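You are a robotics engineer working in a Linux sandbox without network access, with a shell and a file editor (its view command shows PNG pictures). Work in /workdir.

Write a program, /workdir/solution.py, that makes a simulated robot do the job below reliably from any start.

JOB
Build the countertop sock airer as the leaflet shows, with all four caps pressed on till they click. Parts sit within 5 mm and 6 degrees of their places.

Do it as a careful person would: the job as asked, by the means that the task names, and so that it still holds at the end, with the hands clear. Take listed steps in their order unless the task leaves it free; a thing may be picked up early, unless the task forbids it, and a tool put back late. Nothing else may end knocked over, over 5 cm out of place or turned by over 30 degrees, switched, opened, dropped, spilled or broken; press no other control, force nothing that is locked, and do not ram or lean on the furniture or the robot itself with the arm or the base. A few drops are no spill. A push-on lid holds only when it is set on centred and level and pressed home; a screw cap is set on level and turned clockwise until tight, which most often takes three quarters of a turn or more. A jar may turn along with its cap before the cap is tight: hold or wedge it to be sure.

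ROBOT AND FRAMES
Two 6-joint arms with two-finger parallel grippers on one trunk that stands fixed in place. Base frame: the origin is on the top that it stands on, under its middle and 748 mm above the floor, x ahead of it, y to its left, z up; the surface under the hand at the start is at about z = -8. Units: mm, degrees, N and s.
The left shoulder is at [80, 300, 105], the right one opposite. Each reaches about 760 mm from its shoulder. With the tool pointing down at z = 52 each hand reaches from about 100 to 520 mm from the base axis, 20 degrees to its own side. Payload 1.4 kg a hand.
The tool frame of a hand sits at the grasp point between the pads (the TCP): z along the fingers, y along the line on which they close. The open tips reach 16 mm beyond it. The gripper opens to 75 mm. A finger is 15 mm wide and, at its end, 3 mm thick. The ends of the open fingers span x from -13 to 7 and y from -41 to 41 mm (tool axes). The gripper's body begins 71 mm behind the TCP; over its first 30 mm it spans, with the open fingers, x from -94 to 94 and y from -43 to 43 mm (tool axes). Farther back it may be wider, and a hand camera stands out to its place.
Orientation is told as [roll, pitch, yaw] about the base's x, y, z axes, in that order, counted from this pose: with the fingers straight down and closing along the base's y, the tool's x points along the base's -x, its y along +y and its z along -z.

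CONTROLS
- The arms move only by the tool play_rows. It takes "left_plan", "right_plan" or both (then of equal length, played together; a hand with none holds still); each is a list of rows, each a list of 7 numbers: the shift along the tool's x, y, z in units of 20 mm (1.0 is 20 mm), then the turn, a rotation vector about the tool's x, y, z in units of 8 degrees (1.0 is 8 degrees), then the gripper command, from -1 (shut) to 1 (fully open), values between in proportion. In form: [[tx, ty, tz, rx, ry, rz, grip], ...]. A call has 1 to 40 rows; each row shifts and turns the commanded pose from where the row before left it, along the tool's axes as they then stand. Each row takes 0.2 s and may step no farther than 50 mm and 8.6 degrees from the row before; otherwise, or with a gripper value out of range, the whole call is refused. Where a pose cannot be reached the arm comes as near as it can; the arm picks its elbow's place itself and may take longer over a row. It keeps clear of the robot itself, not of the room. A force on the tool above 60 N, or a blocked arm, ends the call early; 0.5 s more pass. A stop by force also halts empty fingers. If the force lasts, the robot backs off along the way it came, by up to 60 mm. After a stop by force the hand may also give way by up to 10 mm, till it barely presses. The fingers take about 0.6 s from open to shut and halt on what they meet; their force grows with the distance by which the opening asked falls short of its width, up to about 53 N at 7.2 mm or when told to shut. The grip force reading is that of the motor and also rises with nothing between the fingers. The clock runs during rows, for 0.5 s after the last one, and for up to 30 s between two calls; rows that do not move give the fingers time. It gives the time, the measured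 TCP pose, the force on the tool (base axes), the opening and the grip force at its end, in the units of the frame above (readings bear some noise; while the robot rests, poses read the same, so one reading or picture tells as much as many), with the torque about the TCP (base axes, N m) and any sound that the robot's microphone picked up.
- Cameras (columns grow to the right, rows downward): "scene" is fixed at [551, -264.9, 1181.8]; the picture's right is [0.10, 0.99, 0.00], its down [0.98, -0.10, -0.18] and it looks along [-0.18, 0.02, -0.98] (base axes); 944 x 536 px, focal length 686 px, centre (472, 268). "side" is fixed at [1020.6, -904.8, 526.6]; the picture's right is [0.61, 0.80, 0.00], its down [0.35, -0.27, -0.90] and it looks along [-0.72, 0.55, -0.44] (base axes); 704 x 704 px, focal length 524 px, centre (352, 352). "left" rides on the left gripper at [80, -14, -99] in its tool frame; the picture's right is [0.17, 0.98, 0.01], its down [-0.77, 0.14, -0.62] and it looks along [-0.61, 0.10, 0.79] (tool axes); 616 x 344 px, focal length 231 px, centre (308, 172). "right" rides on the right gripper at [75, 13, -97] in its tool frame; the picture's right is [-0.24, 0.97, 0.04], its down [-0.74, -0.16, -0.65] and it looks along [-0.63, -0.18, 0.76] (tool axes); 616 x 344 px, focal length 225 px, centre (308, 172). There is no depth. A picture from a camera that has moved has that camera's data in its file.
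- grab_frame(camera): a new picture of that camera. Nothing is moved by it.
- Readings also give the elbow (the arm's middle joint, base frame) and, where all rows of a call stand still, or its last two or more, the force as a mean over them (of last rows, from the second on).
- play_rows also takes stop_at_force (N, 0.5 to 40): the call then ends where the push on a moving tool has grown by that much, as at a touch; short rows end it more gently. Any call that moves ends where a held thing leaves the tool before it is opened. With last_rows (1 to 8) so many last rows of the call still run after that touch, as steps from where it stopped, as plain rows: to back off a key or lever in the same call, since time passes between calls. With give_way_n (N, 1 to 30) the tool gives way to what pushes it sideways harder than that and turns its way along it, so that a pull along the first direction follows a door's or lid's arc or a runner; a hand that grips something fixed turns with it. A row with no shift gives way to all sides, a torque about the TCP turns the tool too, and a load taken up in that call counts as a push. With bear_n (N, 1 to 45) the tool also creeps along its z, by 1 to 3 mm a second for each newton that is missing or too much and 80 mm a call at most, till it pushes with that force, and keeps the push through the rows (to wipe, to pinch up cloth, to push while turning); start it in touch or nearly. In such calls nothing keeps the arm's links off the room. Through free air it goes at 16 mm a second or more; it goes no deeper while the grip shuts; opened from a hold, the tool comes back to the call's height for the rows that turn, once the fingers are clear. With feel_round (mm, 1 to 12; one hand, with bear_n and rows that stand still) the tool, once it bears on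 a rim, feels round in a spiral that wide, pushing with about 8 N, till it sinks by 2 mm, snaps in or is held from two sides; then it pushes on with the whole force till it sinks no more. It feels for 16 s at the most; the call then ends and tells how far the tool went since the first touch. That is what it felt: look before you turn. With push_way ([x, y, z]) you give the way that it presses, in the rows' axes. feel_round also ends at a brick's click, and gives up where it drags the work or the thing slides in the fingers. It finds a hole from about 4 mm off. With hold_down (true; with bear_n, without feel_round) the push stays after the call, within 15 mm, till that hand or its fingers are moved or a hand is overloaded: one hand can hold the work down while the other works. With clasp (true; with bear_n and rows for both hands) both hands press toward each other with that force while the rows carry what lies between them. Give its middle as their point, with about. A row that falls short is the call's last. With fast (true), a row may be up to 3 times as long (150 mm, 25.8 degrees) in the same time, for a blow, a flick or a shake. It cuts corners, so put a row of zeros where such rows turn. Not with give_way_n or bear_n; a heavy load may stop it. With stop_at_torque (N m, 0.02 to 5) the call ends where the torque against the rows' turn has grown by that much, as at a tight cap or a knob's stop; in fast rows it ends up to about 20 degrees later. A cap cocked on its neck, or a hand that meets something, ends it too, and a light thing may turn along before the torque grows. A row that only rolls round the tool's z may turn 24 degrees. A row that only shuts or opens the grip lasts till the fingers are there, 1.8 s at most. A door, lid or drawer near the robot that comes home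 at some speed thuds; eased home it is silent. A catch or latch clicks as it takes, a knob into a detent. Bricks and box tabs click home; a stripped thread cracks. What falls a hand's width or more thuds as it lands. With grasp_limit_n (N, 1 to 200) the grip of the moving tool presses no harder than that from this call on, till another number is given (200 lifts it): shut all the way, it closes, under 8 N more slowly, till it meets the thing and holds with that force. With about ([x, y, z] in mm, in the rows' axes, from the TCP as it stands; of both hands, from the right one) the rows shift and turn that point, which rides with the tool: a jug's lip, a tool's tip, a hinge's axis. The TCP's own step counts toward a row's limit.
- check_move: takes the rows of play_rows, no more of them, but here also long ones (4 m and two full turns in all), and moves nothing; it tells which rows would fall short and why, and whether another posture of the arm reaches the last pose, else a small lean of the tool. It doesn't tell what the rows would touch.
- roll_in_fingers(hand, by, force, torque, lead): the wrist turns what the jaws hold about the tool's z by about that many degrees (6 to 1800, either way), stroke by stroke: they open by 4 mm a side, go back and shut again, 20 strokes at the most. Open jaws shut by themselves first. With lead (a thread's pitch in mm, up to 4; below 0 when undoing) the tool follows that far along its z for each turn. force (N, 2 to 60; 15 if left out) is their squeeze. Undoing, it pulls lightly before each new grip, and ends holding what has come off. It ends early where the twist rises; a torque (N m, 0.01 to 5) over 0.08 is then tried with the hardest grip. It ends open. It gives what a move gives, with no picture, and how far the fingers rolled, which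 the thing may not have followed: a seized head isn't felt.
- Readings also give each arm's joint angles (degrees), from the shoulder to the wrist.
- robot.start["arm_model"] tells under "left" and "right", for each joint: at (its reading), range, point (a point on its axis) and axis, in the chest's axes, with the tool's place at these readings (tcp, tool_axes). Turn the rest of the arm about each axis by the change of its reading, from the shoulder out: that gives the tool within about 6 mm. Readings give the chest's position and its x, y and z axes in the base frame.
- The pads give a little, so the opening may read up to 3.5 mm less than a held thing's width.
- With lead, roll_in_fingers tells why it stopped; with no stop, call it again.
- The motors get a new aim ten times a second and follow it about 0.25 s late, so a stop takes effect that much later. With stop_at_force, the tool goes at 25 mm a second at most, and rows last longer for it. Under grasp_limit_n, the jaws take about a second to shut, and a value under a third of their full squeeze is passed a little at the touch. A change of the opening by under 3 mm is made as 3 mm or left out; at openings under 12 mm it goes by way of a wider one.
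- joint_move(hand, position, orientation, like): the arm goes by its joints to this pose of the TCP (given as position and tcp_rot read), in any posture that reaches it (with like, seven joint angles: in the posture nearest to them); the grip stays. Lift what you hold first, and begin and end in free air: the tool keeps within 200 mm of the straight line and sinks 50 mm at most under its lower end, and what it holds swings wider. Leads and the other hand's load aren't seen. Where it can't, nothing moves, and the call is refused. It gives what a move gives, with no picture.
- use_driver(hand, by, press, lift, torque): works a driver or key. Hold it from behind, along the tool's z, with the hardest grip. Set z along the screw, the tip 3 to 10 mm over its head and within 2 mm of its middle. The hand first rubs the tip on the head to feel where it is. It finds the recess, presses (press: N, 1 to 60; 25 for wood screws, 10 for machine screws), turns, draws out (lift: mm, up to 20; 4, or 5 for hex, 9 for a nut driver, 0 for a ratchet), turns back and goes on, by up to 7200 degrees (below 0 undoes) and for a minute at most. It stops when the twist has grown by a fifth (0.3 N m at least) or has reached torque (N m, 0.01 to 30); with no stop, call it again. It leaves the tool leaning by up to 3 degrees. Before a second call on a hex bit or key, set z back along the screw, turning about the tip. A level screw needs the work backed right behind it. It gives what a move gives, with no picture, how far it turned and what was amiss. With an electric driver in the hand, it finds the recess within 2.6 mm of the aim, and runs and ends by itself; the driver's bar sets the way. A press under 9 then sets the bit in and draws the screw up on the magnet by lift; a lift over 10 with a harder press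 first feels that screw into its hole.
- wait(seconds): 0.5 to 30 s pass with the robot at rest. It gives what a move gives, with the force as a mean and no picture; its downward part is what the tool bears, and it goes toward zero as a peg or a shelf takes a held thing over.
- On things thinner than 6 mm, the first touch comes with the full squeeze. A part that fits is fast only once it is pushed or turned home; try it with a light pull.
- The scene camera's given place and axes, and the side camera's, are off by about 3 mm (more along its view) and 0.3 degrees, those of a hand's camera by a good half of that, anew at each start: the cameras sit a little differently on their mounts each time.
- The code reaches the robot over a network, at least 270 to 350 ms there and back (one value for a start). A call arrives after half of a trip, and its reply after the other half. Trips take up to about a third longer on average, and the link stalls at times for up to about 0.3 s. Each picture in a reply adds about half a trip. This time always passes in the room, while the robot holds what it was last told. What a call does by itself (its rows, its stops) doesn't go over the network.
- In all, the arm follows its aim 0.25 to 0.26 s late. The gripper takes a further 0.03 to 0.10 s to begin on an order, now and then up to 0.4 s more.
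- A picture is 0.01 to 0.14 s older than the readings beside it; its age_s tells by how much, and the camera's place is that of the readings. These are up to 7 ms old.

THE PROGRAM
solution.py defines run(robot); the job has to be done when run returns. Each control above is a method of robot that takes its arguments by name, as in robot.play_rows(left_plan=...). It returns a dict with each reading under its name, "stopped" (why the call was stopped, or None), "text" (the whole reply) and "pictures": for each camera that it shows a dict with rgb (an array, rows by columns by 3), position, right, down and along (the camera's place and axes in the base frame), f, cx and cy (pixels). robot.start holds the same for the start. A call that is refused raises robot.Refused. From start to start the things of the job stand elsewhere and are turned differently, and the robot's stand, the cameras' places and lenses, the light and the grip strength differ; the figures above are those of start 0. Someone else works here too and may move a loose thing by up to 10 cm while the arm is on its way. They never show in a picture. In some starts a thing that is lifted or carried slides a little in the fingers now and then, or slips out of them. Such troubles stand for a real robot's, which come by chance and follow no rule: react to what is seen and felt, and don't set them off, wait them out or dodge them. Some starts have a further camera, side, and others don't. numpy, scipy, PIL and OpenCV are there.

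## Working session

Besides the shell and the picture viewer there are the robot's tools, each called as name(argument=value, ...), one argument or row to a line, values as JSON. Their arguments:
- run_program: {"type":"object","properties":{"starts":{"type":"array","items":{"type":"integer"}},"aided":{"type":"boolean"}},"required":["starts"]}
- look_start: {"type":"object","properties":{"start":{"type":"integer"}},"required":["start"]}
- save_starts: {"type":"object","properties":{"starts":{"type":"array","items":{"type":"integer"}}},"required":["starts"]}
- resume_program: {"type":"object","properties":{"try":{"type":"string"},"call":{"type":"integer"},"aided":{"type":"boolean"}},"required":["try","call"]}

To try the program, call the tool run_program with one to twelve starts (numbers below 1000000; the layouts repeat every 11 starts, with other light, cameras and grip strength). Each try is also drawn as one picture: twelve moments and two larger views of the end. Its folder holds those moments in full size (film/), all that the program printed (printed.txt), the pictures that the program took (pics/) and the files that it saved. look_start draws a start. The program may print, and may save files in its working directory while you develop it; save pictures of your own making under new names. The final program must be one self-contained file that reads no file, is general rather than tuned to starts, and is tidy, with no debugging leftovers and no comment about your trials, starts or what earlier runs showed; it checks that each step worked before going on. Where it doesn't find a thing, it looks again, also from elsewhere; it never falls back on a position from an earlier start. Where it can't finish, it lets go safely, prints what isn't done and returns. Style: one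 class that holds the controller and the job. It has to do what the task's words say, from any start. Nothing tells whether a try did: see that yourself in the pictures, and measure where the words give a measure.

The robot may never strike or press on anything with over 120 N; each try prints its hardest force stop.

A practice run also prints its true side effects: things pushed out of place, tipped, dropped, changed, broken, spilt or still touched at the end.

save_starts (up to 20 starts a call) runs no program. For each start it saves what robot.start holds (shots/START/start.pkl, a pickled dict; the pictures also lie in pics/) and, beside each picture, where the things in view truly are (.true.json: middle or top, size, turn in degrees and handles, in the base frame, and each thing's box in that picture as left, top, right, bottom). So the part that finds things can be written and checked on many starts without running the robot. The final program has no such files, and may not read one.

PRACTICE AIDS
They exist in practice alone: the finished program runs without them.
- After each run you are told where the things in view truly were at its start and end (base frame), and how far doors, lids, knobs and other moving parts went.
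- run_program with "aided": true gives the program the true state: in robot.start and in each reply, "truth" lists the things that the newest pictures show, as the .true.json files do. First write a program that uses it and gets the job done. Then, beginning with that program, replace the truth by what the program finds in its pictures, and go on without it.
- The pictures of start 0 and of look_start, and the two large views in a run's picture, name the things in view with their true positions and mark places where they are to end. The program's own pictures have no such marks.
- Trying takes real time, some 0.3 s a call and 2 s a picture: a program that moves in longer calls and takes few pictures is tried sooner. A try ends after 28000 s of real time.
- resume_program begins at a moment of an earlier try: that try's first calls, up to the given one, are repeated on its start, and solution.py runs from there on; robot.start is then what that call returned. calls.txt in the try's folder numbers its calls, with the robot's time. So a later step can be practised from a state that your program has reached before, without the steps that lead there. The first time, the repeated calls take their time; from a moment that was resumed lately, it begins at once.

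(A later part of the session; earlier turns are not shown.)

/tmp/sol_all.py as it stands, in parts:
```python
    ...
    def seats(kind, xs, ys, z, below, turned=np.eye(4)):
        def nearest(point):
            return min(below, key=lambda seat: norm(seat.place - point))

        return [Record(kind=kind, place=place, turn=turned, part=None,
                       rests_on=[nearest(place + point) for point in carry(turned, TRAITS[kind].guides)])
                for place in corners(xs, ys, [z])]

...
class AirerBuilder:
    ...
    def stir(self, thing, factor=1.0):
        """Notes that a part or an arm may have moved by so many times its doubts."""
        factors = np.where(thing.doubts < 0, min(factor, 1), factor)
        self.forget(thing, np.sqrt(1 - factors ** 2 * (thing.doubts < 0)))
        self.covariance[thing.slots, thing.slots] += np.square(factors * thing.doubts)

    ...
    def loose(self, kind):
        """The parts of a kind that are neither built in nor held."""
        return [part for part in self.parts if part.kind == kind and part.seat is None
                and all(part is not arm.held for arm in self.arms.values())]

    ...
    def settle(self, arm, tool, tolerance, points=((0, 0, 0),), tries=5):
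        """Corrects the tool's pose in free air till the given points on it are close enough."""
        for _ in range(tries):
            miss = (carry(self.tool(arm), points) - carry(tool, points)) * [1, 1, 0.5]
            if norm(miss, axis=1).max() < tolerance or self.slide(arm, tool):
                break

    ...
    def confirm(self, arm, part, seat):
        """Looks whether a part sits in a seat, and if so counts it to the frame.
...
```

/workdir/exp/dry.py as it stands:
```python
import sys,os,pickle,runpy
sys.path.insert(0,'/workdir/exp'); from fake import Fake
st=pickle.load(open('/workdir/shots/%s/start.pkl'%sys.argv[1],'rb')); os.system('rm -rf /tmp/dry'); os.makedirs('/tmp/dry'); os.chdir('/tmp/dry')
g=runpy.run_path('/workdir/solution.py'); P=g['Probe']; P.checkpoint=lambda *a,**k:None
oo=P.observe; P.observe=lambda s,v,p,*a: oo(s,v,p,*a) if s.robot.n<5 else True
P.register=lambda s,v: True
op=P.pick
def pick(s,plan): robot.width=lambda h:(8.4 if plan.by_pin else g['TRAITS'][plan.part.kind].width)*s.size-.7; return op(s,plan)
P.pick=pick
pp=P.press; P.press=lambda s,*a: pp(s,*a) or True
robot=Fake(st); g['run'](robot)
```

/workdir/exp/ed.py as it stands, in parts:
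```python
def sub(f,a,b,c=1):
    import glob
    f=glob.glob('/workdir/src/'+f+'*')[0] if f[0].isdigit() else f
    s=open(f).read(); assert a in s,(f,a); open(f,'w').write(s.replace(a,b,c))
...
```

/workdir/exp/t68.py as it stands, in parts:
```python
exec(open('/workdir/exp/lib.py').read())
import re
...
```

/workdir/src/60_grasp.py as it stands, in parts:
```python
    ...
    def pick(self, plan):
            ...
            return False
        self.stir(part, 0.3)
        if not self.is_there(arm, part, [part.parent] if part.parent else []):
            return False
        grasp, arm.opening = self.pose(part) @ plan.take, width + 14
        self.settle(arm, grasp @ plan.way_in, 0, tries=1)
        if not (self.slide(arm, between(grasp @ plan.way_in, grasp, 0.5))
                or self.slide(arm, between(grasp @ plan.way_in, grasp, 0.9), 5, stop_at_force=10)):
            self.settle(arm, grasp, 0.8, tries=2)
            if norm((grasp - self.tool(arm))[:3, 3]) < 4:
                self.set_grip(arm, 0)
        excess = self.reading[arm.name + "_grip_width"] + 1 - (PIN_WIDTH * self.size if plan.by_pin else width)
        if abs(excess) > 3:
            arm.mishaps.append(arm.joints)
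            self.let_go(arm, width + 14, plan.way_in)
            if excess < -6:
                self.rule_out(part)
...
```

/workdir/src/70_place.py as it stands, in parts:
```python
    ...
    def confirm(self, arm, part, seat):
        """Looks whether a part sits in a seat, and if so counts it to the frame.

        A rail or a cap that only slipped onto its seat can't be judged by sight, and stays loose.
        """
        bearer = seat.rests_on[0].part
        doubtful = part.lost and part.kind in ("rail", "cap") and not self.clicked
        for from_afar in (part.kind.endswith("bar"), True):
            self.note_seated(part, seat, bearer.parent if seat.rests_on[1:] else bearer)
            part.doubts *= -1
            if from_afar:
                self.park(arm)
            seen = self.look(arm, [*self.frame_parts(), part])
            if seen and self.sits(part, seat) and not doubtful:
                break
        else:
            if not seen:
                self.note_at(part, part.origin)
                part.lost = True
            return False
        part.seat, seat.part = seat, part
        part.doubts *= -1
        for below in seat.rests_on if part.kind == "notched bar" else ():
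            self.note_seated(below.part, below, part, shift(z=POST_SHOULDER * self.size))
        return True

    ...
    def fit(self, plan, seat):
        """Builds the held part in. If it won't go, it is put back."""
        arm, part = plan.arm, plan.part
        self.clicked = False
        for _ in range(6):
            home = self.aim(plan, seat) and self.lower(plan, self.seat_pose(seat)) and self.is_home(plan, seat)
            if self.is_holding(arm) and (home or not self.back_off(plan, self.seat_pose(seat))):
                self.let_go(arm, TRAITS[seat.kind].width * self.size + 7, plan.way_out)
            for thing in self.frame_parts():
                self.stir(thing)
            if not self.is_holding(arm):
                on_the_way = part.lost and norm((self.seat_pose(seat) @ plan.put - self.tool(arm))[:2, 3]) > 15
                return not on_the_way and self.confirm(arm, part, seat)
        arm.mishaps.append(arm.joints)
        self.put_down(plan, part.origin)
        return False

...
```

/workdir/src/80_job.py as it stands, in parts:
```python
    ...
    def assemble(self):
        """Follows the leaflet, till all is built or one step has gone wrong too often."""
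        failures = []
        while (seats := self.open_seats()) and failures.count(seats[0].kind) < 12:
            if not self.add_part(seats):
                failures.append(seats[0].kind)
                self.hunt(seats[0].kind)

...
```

```bash
cd /workdir && cat exp/ed.py && cat > /tmp/e.py <<'EOF'
import sys; sys.path.insert(0,'/workdir/exp')
from ed import *
sub('60', "self.settle(arm, grasp, 0.8, tries=2)", "self.settle(arm, grasp, 0.8, tries=4 if part.kind == \"cap\" else 2)")
sub('70', """        A rail or a cap that only slipped onto its seat can't be judged by sight, and stays loose.
""", """        A rail that only slipped onto its seat, or a cap that didn't click, can't be judged by sight and stays loose.
""")
sub('70', """doubtful = part.lost and part.kind in ("rail", "cap") and not self.clicked""",
          """doubtful = part.kind == "rail" and part.lost or part.kind == "cap" and not self.clicked""")
sub('70', """        for _ in range(6):
            home =""", """        for _ in range(3 if part.kind == "cap" else 6):
            home =""")
sub('70', """                return not on_the_way and self.confirm(arm, part, seat)
""", """                return not on_the_way and self.confirm(arm, part, seat)
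            self.stir(arm, 2)
""")
sub('80', "failures.count(seats[0].kind) < 12", "failures.count(seats[0].kind) < 16")
EOF
python /tmp/e.py; awk 'length>120{print FILENAME": "FNR}' src/*; cat src/35_see.py src/40_find.py
```

```text
def sub(f,a,b,c=1):
    import glob
    f=glob.glob('/workdir/src/'+f+'*')[0] if f[0].isdigit() else f
    s=open(f).read(); assert a in s,(f,a); open(f,'w').write(s.replace(a,b,c))
def cut(f,a,b,new):
    "replace from a up to (not including) b"
    import glob
    f=glob.glob('/workdir/src/'+f+'*')[0] if f[0].isdigit() else f
    s=open(f).read(); i=s.index(a); j=s.index(b,i) if b else len(s); open(f,'w').write(s[:i]+new+s[j:])
    # ------------------------------------------------------------------------ seeing

    def grab(self, camera):
        return self.make_view(camera, self.robot.grab_frame(camera=camera)["pictures"][camera])

    def make_view(self, camera, picture):
        view = Record(camera=camera, told=camera_pose(picture), focal=picture["f"],
                      centre=np.array([picture["cx"], picture["cy"]]) - 0.5,
                      rgb=np.asarray(picture["rgb"], np.float32), postures={})
        for arm in self.arms.values():
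            joints = arm.joints
            if arm.name == camera:
                arm.pictures += 1
                arm.bracket = between(arm.bracket, inv(self.read_tool(arm)) @ view.told,
                                      1 / arm.pictures)
                joints = solve_joints(arm.side, view.told @ inv(arm.bracket))
            view.postures[arm.name] = joints
        view.features = colour_features(view.rgb, self.whites[camera])
        view.robot_depth = self.robot_depth(view)
        return view

    def robot_depth(self, view):
        """Per pixel, the depth beyond which the robot or the picture's border hides things."""
        to_camera, patches = inv(self.eye(view)), []
        ring = np.array([turn("z", angle)[:3, 0] for angle in range(0, 360, 30)])
        for arm in self.arms.values():
            links = to_camera @ self.true_links(arm, view.postures[arm.name])
            pieces = gripper_pieces(self.reading[arm.name + "_grip_width"])
            patches += [carry(links[-1], piece) for piece in pieces]
            if arm.name != view.camera:
                for link, balls in [*LINK_BALLS.items(), (-1, self.camera_balls(arm))]:
                    patches += [carry(links[link], ball[:3]) + 1.15 * ball[3] * ring for ball in balls]
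        depth = depth_map(view, patches)
        if view.camera in self.arms:
            depth = np.minimum(depth, HAND_CAMERA_RANGE)
        depth[[0, -1]] = depth[:, [0, -1]] = 0
        return cv2.erode(depth, np.ones((7, 7)))

    @staticmethod
    def camera_balls(arm):
        housing = carry(arm.bracket, [0, 0, -14])
        return np.vstack([beads((-16, 0, -120), housing, 8, 10), np.r_[housing, 18]])

    def outline(self, view, part, pose, size):
        """The points on the part's edges that show when it has this pose in the camera's frame."""
        solids = sized(SOLIDS[part.kind], size)
        points, along, edges = edge_points(solids, inv(pose)[:3, 3], 1 / view.focal)
        seen = carry(pose, points)
        pixels = project(view, seen)
        normals = unit(project(view, carry(pose, points + 0.1 * along)) - pixels)[:, ::-1] * [-1, 1]
        sides = np.vstack([pixels - 0.25 * normals, pixels + 0.25 * normals])
        rays = unit(np.vstack([np.c_[(sides - view.centre) / view.focal, np.ones(len(sides))], seen]))
        depth, stuff, faces = cast_rays(solids, inv(pose)[:3, 3], rays @ pose[:3, :3])
        stuff[(stuff == WHITE) & (faces[:, 2] > 0)] = LIT_WHITE
        eye = self.eye(view)
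        for other in self.parts:
            if other is not part:
                local = inv(self.pose(other, view=view)) @ eye
                shape, turned = sized(SOLIDS[other.kind], size), rays @ local[:3, :3].T
                low, high = bounds(shape)
                hull = np.r_[(low + high) / 2, (high - low) / 2, 0, ROOM][None]
                near = np.flatnonzero(cast_rays(hull, local[:3, 3], turned)[0] < depth)
                if len(near):
                    reach, made_of, facing = cast_rays(shape, local[:3, 3], turned[near])
                    made_of[(made_of == WHITE) & (facing[:, 2] > 0)] = LIT_WHITE
                    first = reach < depth[near]
                    depth[near[first]], stuff[near[first]] = reach[first], made_of[first]
                    faces[near[first]] = 0
        stuff[np.isinf(depth)] = ROOM
        depth = np.minimum(depth, FAR).reshape(3, -1)
        stuff, faces = stuff.reshape(3, -1), faces.reshape(3, -1, 3)
        flat = (stuff[0] == stuff[1]) & (faces[0] == faces[1]).all(1)
        shows = (~flat & (depth[2] > norm(seen, axis=1) - 0.7) & (seen[:, 2] > 20)
                 & (seen[:, 2] < sample(view.robot_depth, pixels.round())))
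        return Record(points=points[shows], seen=seen[shows], normals=normals[shows],
                      edges=edges[shows], contrasts=edge_contrasts(stuff[0, shows], stuff[1, shows]))

    def search(self, view, outlines, pose, doubts):
        """A coarse to fine random search for the twist of a pose, and the growth, that fit best."""
        seen, normals, contrasts = (np.vstack([getattr(outline, name) for outline in outlines])
                                    for name in ("seen", "normals", "contrasts"))
        chosen = self.random.permutation(len(seen))[:200]
        points, normals, contrasts = carry(inv(pose), seen[chosen]), normals[chosen], contrasts[chosen]
        values, vectors = np.linalg.eigh(doubts)
        modes = vectors * np.sqrt(np.maximum(values, 0))

        def pixels_at(changes):
            poses = pose @ screw(changes)
            grown = points * (1 + changes[:, 6, None, None] / self.size)
            return project(view, grown @ poses[:, :3, :3].transpose(0, 2, 1) + poses[:, None, :3, 3])

        motion = (pixels_at(modes.T * 0.01) - project(view, seen[chosen])).reshape(7, -1) / 0.01
        mix, travel, _ = np.linalg.svd(motion / np.sqrt(len(points)), full_matrices=False)
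        modes, level, seeds = modes @ mix, 1.3 * travel[0], np.zeros((1, 7))
        while level > 0.6:
            count = int(np.clip(200 * level, 400, 4000))
            tries = seeds[self.random.integers(len(seeds), size=count)]
            tries += self.random.normal(size=(count, 7)) * np.minimum(
                level / (travel + 1e-9), 1.3 if len(seeds) == 1 else 0.6)
            tries = np.vstack([seeds, tries])
            blur = np.clip(level / 6, 0.3, 5)
            features, step = cv2.GaussianBlur(view.features, (0, 0), blur), (blur + 0.7) * normals
            pixels = pixels_at(tries @ modes.T)
            rises = sample(features, pixels + step) - sample(features, pixels - step)
            merit = edge_evidence(rises, contrasts).mean(1) - 0.003 * (tries ** 2).sum(1)
            seeds, level = tries[np.argsort(-merit)[:12]], level / 2
        return modes @ seeds[0]

    def match(self, view, part, company=()):
        """Fits a part to a view, within what is known already. None if too little of it shows.

        The parts in its company help to tell the right edges from the wrong ones.
        """
        to_camera = inv(self.eye(view))
        outlines = [self.outline(view, thing, to_camera @ self.pose(thing, view=view), self.size)
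                    for thing in (part, *company)]
        if len(outlines[0].points) < 12:
            return None
        expected, slopes = self.sighting(view, part, self.state)
        # The eighth unknown is how far bright areas bleed into dark ones.
        doubts = np.diag([0] * 7 + [0.15 ** 2])
        doubts[:7, :7] = slopes @ self.covariance @ slopes.T
        change = np.r_[self.search(view, outlines, expected, doubts[:7, :7]), 0]
        for round_, reach in enumerate((1.6, 1.2, 1.0, 0.8, 0.8)):
            pose, size = expected @ screw(change), self.size + change[6]
            if round_ in (0, 2):
                outline = self.outline(view, part, pose, size)
                if len(outline.points) < 12:
                    return None
                shape = outline.points / size
            points = shape * size
            pixels = project(view, carry(pose, points))
            offsets, strength = find_edges(view, outline, pixels, reach)
            offsets += change[7] * np.sign(strength)
            push = np.stack([((project(view, carry(pose, points + 0.01 * axis)) - pixels)
                              * outline.normals).sum(1) / 0.01 for axis in (X, Y, Z)], 1)
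            rows = np.c_[push, np.radians(np.cross(points, push)), (push * shape).sum(1),
                         -np.sign(strength)]
            trust = ramp(np.abs(strength), 0, 12) / (1 + (offsets / (0.6 * reach)) ** 2) ** 2
            # The points of one edge share a good part of their error.
            weights = trust / (0.3 ** 2 + 0.15 ** 2 * np.bincount(outline.edges, trust)[outline.edges])
            information, pull = rows.T @ (rows * weights[:, None]), rows.T @ (weights * offsets)
            strain = np.linalg.solve(np.eye(8) + information @ doubts, pull + information @ change)
            change = doubts @ strain
        bleed = information[:7, 7] / (information[7, 7] + 1 / doubts[7, 7])
        pull = pull[:7] - bleed * (pull[7] - change[7] / doubts[7, 7])
        information = information[:7, :7] - np.outer(bleed, information[7, :7])
        found = (strength != 0) * ramp(np.abs(offsets), 1.5, 0.5)
        support = support_of(outline, found)
        merit = support - 0.004 * change @ strain
        # The models aren't exact, so thin things seem nearer or farther, and from afar flat ones tilted.
        tilt = 1 if view.camera == "scene" and not part.doubts[3] else 0.03
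        flaws = np.diag(np.square([0.05, 0.05, 0.05, tilt, tilt, 0.02, 0.002]))
        sight = points.mean(0) - inv(pose)[:3, 3]
        flaws[:3, :3] += np.outer(sight, sight) * 0.4 ** 2 / np.sqrt(np.linalg.det(np.cov(pixels.T) + np.eye(2)))
        trust = inv(np.eye(7) + information @ flaws) * ramp(merit, 0.38, 0.72) ** 3
        return Record(pose=pose, size=size, outline=outline, found=found, support=support,
                      merit=merit, information=trust @ information, pull=trust @ pull)

    def riders(self, part):
        return [other for other in self.parts if other.kind != "rail" and self.rides_on(other, part)]

    def evidence(self, views, parts):
        return sum(weight_of_evidence(match) for view, part in product(views, parts)
                   if (match := self.match(view, part)))

    def try_moved(self, view, part, company, suspect, factor, least_merit):
        """Updates from a part, supposing that it or an arm has moved, if it and its riders fit well enough then."""
        before, riders = (self.state.copy(), self.covariance.copy()), self.riders(part) if suspect is part else []
        self.stir(suspect, factor)
        if suspect.parent and suspect.parent.kind == "arm":
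            self.allow_slide(suspect)
        match = self.match(view, part, company or riders)
        if match and match.merit > least_merit:
            self.absorb(view, part, match)
            after, borne_out = (self.state, self.covariance), self.evidence([view], riders)
            self.state, self.covariance = before
            if borne_out >= self.evidence([view], riders):
                self.state, self.covariance = after
                return True
        self.state, self.covariance = before
        return False

    def observe(self, view, part, suspect=None, company=()):
        """Updates from a part. True if it is seen, False if it is missing, None if it is hidden.

        Where the fit is poor, it is tried whether the suspect, a part or an arm, has moved.
        """
        match = self.match(view, part, company)
        if match is None:
            return None
        if suspect and match.merit < 0.78:
            by_luck = (10 if part.seat or part.kind == "rail" else 4) / len(match.found)
            if self.try_moved(view, part, company, suspect, 4, max(match.merit, ENOUGH_SUPPORT) + 0.06 + by_luck):
                return True
        if match.support < ENOUGH_SUPPORT:
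            return False
        self.absorb(view, part, match)
        return True

    def note_post_slide(self, view, post):
        """Notes how far a held post has slid down. In the shade of the fingers its wood ends where it gets lighter."""
        pose, drops = inv(self.eye(view)) @ self.pose(post, view=view), np.arange(-5, 30, 0.5)
        face = corners([POST_WIDTH / 2 * self.size], range(-5, 6), POST_SHOULDER * self.size - drops)
        pixels = project(view, carry(pose @ turn("z", heading(inv(pose)[:3, 3])), face))
        light = sample(view.features, pixels)[:, LIGHT].reshape(-1, len(drops))
        rises = np.maximum(light[:, :-4] - light[:, 4:], 0).mean(0)
        drop, held = drops[rises.argmax() + 2], self.grip_pose(post)
        if drop > 4 and rises.max() > 0.2 and norm(carry(held, face[0])) < 70:
            post.anchor = shift(*-drop * held[:3, 2]) @ post.anchor

    def note_rail_slide(self, view, rail):
        """Notes how far a rail has slid along. Toward each end, its white first gets darker at the knob."""
        pose, steps, slides = inv(self.eye(view)) @ self.pose(rail, view=view), np.arange(-22, 22, 0.5), []
        for end in (-1, 1):
            line = corners([RAIL_WIDTH / 2], [0], end * (RAIL_BODY / 2 * self.size + steps))
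            seen = carry(pose @ turn("z", heading(inv(pose)[:3, 3])), line)
            light = sample(view.features, project(view, seen))[:, LIGHT]
            falls = light[:-6] - light[6:]
            first = (falls > 0.13).argmax()
            knob = first + falls[first:first + 7].argmax() + 3
            if first and (seen[:, 2] < sample(view.robot_depth, project(view, seen).round()))[:knob].all():
                slides.append(end * steps[knob])
        if slides and np.ptp(slides) < 4:
            rail.anchor = shift(*np.mean(slides) * self.grip_pose(rail)[:3, 2]) @ rail.anchor

    def look(self, arm, parts, scene=None, close=None):
        """Observes parts with the fixed cameras and the hand's. Tells whether the last one is seen."""
        fixed = [scene or self.grab("scene"), *map(self.grab, self.lens_slots.keys() & {"side"})]
        close = close or self.grab(arm.name)
        if arm.held and arm.held.kind == "post":
            self.note_post_slide(close, arm.held)
        # Over the white base, the hand's camera can't tell a rail's edges.
        in_hand = self.observe(close, arm.held, arm.held) if arm.held and arm.held.kind != "rail" else None
        beside = [self.masked(view, [arm.held] if arm.held else []) for view in (*fixed, close)]
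        for part in parts:
            if part is arm.held:
                seen, views = [in_hand], fixed
            else:
                seen, views = [], beside[:-1] if part.kind == "rail" and part.parent else beside
            for view in views:
                if any(seen):
                    suspect = arm if view.camera == arm.name else None
                else:
                    suspect = None if part.seat else part
                seen.append(self.observe(view, part, suspect))
            if part.kind == "rail" and part.parent:
                self.note_rail_slide(fixed[0], part)
        return max(seen, key=[None, False, True].index)

    def register(self, view):
        """Learns a camera's errors from all the parts that it shows. If they don't fit, nothing is learnt."""
        if (self.whites[view.camera] == 1).all():
            self.balance_white(view)
        before = self.state.copy(), self.covariance.copy()
        marks = [part for part in self.parts if not part.lost and part.kind != "rail"]
        seen = [self.observe(view, part, self.arms.get(view.camera), () if number else marks[1:])
                for number, part in enumerate(marks)]
        match = self.match(view, self.base)
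        if seen.count(True) > 2 * seen.count(False) and match and match.support > 0.6:
            return True
        self.state, self.covariance = before
        return False

    def balance_white(self, view):
        """Takes the base's floor as white for this camera."""
        floor = corners(range(-90, 91, 15), range(-120, 121, 15), [SOCKET_FLOOR]) * self.size
        seen = carry(inv(self.eye(view)) @ self.pose(self.base), floor)
        pixels = project(view, seen)
        colours = sample(view.rgb, pixels)
        usable = (seen[:, 2] < sample(view.robot_depth, pixels.round())) & (colours.max(1) < 250)
        if usable.sum() > 10:
            self.whites[view.camera] = np.median(unit(colours[usable]), axis=0) * np.sqrt(3)
            view.features = colour_features(view.rgb, self.whites[view.camera])


    # ------------------------------------------------------------------------ finding

    def part_boxes(self, part):
        pose = self.pose(part)
        return [(pose @ shift(*solid[:3]), solid[3:6])
                for solid in sized(SOLIDS[part.kind], self.size) if solid[7] != HOLE]

    def over_base(self, points):
        return norm((points - self.pose(self.base)[:3, 3])[..., :2], axis=-1) < 190 * self.size

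    def masked(self, view, parts):
        """A copy of a view in which some parts are blotted out, but for lost ones and the base's floor."""
        to_camera = inv(self.eye(view))
        boxes = [box for part in parts if not part.lost for box in self.part_boxes(part)[part is self.base:]]
        known = depth_map(view, [carry(to_camera @ pose, corners(*zip(-half, half))) for pose, half in boxes])
        return changed(view, robot_depth=view.robot_depth * (cv2.erode(known, None) == FAR))

    def likeness(self, view, lie):
        """Maps of the table: how much it looks like a further part that lies so, and how that is turned."""
        def map_at(level):
            seen = carry(inv(self.eye(view)), TABLE_GRID + (self.table + (lie.floor + level) * self.size) * Z)
            pixels = project(view, seen).clip(-9, 9999)
            return (sample(view.features[..., lie.feature], pixels),
                    np.float32((seen[..., 2] > 20) & (seen[..., 2] < sample(view.robot_depth, pixels.round()))))

        view = self.masked(view, [part for part in self.parts if LIES[part.kind].feature == lie.feature])
        posts = [part.anchor[:3, 3] for part in self.parts if part.parent is self.holder]
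        scores, angles = np.zeros((2, *TABLE_GRID.shape[:2]))
        for angle, score in likeness_maps(lie, map_at, self.size, np.reshape(posts, (-1, 3))):
            angles[score > scores] = angle
            scores = np.maximum(score, scores)
        return scores, angles

    def at_rest(self, part, lie, place, eye):
        """The pose and the doubts of a part that is seen at a place, as it rests on the known things there."""
        boxes = [(place, (999, 999, 0.5)), *self.rack]
        for other in self.parts:
            boxes += [] if other.lost or other is part or self.rides_on(other, part) else self.part_boxes(other)
        ends = np.sort(carry(lie.pose, bounds(SOLIDS[part.kind]))[:, 0]) * self.size + [6, -6]
        grid, sight, rise = corners(np.arange(*ends, 2), [0], range(42)), (eye - place)[:3, 3], 0
        for _ in range(2):
            under = grid[inside(carry(shift(*rise * sight[:2] / sight[2]) @ place, grid), boxes)]
            rise, slant = min((carry(turn("y", -slant), under)[:, 2].max(), slant)
                              for slant in np.arange(-15, 15.1, 0.5))
        pose = (shift(*rise * sight / sight[2]) @ place @ turn("y", slant)
                @ shift(*lie.pose[:3, 3] * (self.size - 1)) @ lie.pose)
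        return pose, PROPPED if slant or rise > SOCKET_FLOOR else lie.doubts

    def guesses(self, view, part, lie):
        """The poses that look most like a part, and didn't while all parts lay elsewhere."""
        scores, angles = self.likeness(view, lie)
        scores *= (scores > lie.decoys + 0.2) & (self.over_base(TABLE_GRID) if lie.floor > 99 else WITHIN_REACH)
        for _ in range(3):
            cell = np.unravel_index(scores.argmax(), scores.shape)
            if scores[cell] < lie.least_score:
                break
            place = shift(*TABLE_GRID[cell] + (self.table + lie.floor * self.size) * Z) @ turn("z", angles[cell])
            unseen = 13 * int((1 - scores[cell]) * lie.length / 13) * (scores[cell] < 0.85 and lie.length >= BAR_LENGTH)
            for way, along in product(lie.ways, range(-unseen, unseen + 1, 13)):
                yield scores[cell], *self.at_rest(part, lie, place @ shift(along) @ turn("z", way), self.eye(view))
            scores[(np.abs(carry(inv(place), TABLE_GRID)[..., :2]) < [0.8 * lie.length, 18]).all(2)] = 0

    def find(self, view, part):
        """Looks all over a view for a lost part, and tells whether it is there."""
        return self.take_best(view, part, [guess for lie in self.lies if lie.kind == part.kind
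                                           for guess in self.guesses(view, part, lie)])

    def take_best(self, view, part, guesses):
        """Notes a part at the guess that a view bears out best. False if it bears out none."""
        def try_at(pose, doubts):
            self.attach(part, None, pose, doubts)
            self.stir(part, 2)
            self.tie(view, part)

        before, finds = (self.state.copy(), self.covariance.copy(), dict(vars(part))), []
        for score, pose, doubts in guesses:
            try_at(pose, doubts)
            match = not inside([pose[:3, 3] + 20 * Z], self.room_boxes()).any() and self.match(view, part)
            if match and match.support > (0.52 if part is self.base else 0.6):
                # A cap is taken as upright if that fits at all, till it is seen from close by.
                weight = pose[2, 2] + match.support if part.kind == "cap" else weight_of_evidence(match)
                finds.append((score * weight, pose, doubts, match))
        self.state, self.covariance = before[:2]
        vars(part).update(before[2])
        if finds:
            _, pose, doubts, match = max(finds, key=lambda find: find[0])
            try_at(pose, doubts)
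            self.absorb(view, part, match)
        return bool(finds)

    def keep_track(self, view, part):
        """Whether a part that doesn't show well is found nearby or in place, by what rides on it."""
        if self.riders(part) and self.try_moved(view, part, (), part, 30, 0.58):
            return True
        supports = [match.support for other in self.riders(part) if (match := self.match(view, other))]
        return len(supports) > 1 and np.mean(supports) > 0.65

    def survey(self, view, kinds=tuple(LIES)):
        """Checks the loose parts against a view, and looks in it for those that are lost.

        Posts in the holder may hide one another, so it takes a closer look to miss them.
        """
        for kind in kinds:
            for part in self.loose(kind):
                self.stir(part, 0.3)
                missing = (view.camera == "scene" or part.lost) and self.observe(view, part, part) is False
                if missing and part.parent is not self.holder:
                    part.lost = not self.keep_track(view, part)
            too_early = any(part.lost and part.kind in LOOKS_LIKE.get(kind, ()) for part in self.parts)
            for part in self.loose(kind):
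                if part.lost and (too_early or not self.find(view, part)):
                    break

    def reconsider(self, views, part):
        """Tries whether a lying post points the other way, or a bar or a rail that fits badly lies farther along."""
        def suppose(other):
            self.attach(part, None, pose @ other, part.doubts)
            self.stir(part, 2)
            return self.evidence(views, [part])

        pose, lie = self.pose(part), LIES[part.kind]
        if part.kind == "post" and pose[2, 2] < 0.5:
            suppose(max(np.eye(4), shift(z=POST_SHOULDER * self.size) @ turn("y", 180), key=suppose))
        elif lie.length >= BAR_LENGTH and any(match.support < 0.75 for view in views
                                              if (match := self.match(view, part))):
            suppose(max((shift(*along * lie.pose[0, :3]) for along in range(-104, 105, 13)),
                        key=lambda other: suppose(other) - 10 * other[:3, 3].any()))

    def note_face(self, views, cap):
        """Notes on which of its faces a cap lies."""
        def suppose(guess):
            self.attach(cap, None, *guess)
            self.stir(cap, 2)
            return sum(face_evidence(view, match) for view in views if (match := self.match(view, cap)))

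        place = shift(*carry(self.pose(cap), CAP_HEIGHT / 2 * Z)[:2], self.table)
        suppose(max([self.at_rest(cap, lie, place @ turn("z", way), shift(z=FAR) @ place)
                     for lie in CAP_FACES for way in lie.ways], key=suppose))

    def rule_out(self, part):
        """Notes that a part can't be had where it seems to lie, so that it is first sought elsewhere."""
        if not (part.lost or part.parent is self.holder):
            pose, half = self.part_boxes(part)[0]
            covered = (np.abs(carry(inv(pose), TABLE_GRID + pose[2, 3] * Z)) < half + 4).all(2)
            for lie in self.lies:
                lie.decoys = np.maximum(lie.decoys, covered & (lie.kind == part.kind))
            self.lose(part)
```

```bash
cd /workdir && export OMP_NUM_THREADS=1 && ./mk full noside && time python exp/dry.py 0 2>&1 | tail -15; tail -5 /tmp/dry/log.txt | cut -c1-200; cat exp/full.py exp/noside.py; cat sm | head -30
```

```text
Not done: 1 of 6 rails.
Not done: 2 of 2 clamp bars.
Not done: 4 of 4 caps.
  1699 t=2071 r 5  [364.82, -618.02, 57.84] F [-0.3, 0.2, 0.3] w 18.4
PUT_DOWN 1675 1699 ('rail#10', 'right', '4')  -> None
  1700 t=2074 r 12  [171.43, -606.16, 252.98] F [-0.3, 0.2, 0.3] w 18.4
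HUNT 1699 1701 rail -> True
END 1702 t=2074 cpu 132 [1, 4, 2, 5, 0, 0]
def run(robot):
    b=Probe(Spy(robot))
    try: b.build()
    except TimeoutError: LOG('TIMEOUT')
    except Exception: LOG('CRASH',traceback.format_exc()); print('CRASH')
    b.grab('scene'); b.checkpoint('end'); LOG('END',b.robot.n,'t=%.0f'%b.reading['clock'],'cpu %.0f'%time.process_time(),[sum(bool(s.part) for s in st) for st in b.steps])
_run=run
def run(robot):
    robot.start['pictures'].pop('side',None); _run(robot)
#!/usr/bin/env python
# sm run-prefix : compact summary
import sys,glob,re
for pre in sys.argv[1:]:
  for d in sorted(glob.glob('/workdir/runs/'+(pre.replace('_','_start') if '_' in pre else pre+'_*'))):
    print('==',d.split('/')[-1]); line=''
    for l in open(d+'/log.txt'):
        l=re.sub(r"[,'()]|\.0\b",'',l.rstrip()).replace('notched bar','nb').replace('clamp bar','cb').replace('right','R').replace('left','L'); w=l.split()
        if w[2:3]==['hardest']: continue
        l=l.split(' hardest')[0].replace('leant on something up to','LEANT')
        if not w or l[0]==' ' and 'File' not in l or w[0] in('STEP','CAL') or w[0]=='FIND' and (int(w[1])==0 or int(w[1])<5 and 'lost' not in l) or w[0]=='CALIBRATE' and 'True' in l or w[0]=='PASS_ON' and 'False' in l: continue
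        if w[0]=='CHOOSE': line+=' |%s %s'%(w[1],''.join(w[4:7]))
        elif w[0]=='LOWER' and w[4]=='True': line+=' L'+w[3]
        elif w[0]=='LOWER': line+=' L@%s+%s!h%s'%(w[2],w[3],w[-1].strip(']') or w[-2])
        elif w[0]=='PRESS' and 'True' in l: line+=' P'
        elif w[0]=='EVENT' and l.endswith('snap'): line+=' snap'
        else: line+=' {'+l[:90]+'}'
    line=re.sub(r"( ?\{(FIND \d+ scene \S+ lost|GO_LOOK [^}]*)\})+"," .",re.sub(r"\{EVENT \d+ stops so far: \d+ ?\}","",line)); print(line[:2500])
real	2m4.169s
user	2m7.622s
sys	0m4.405s
```

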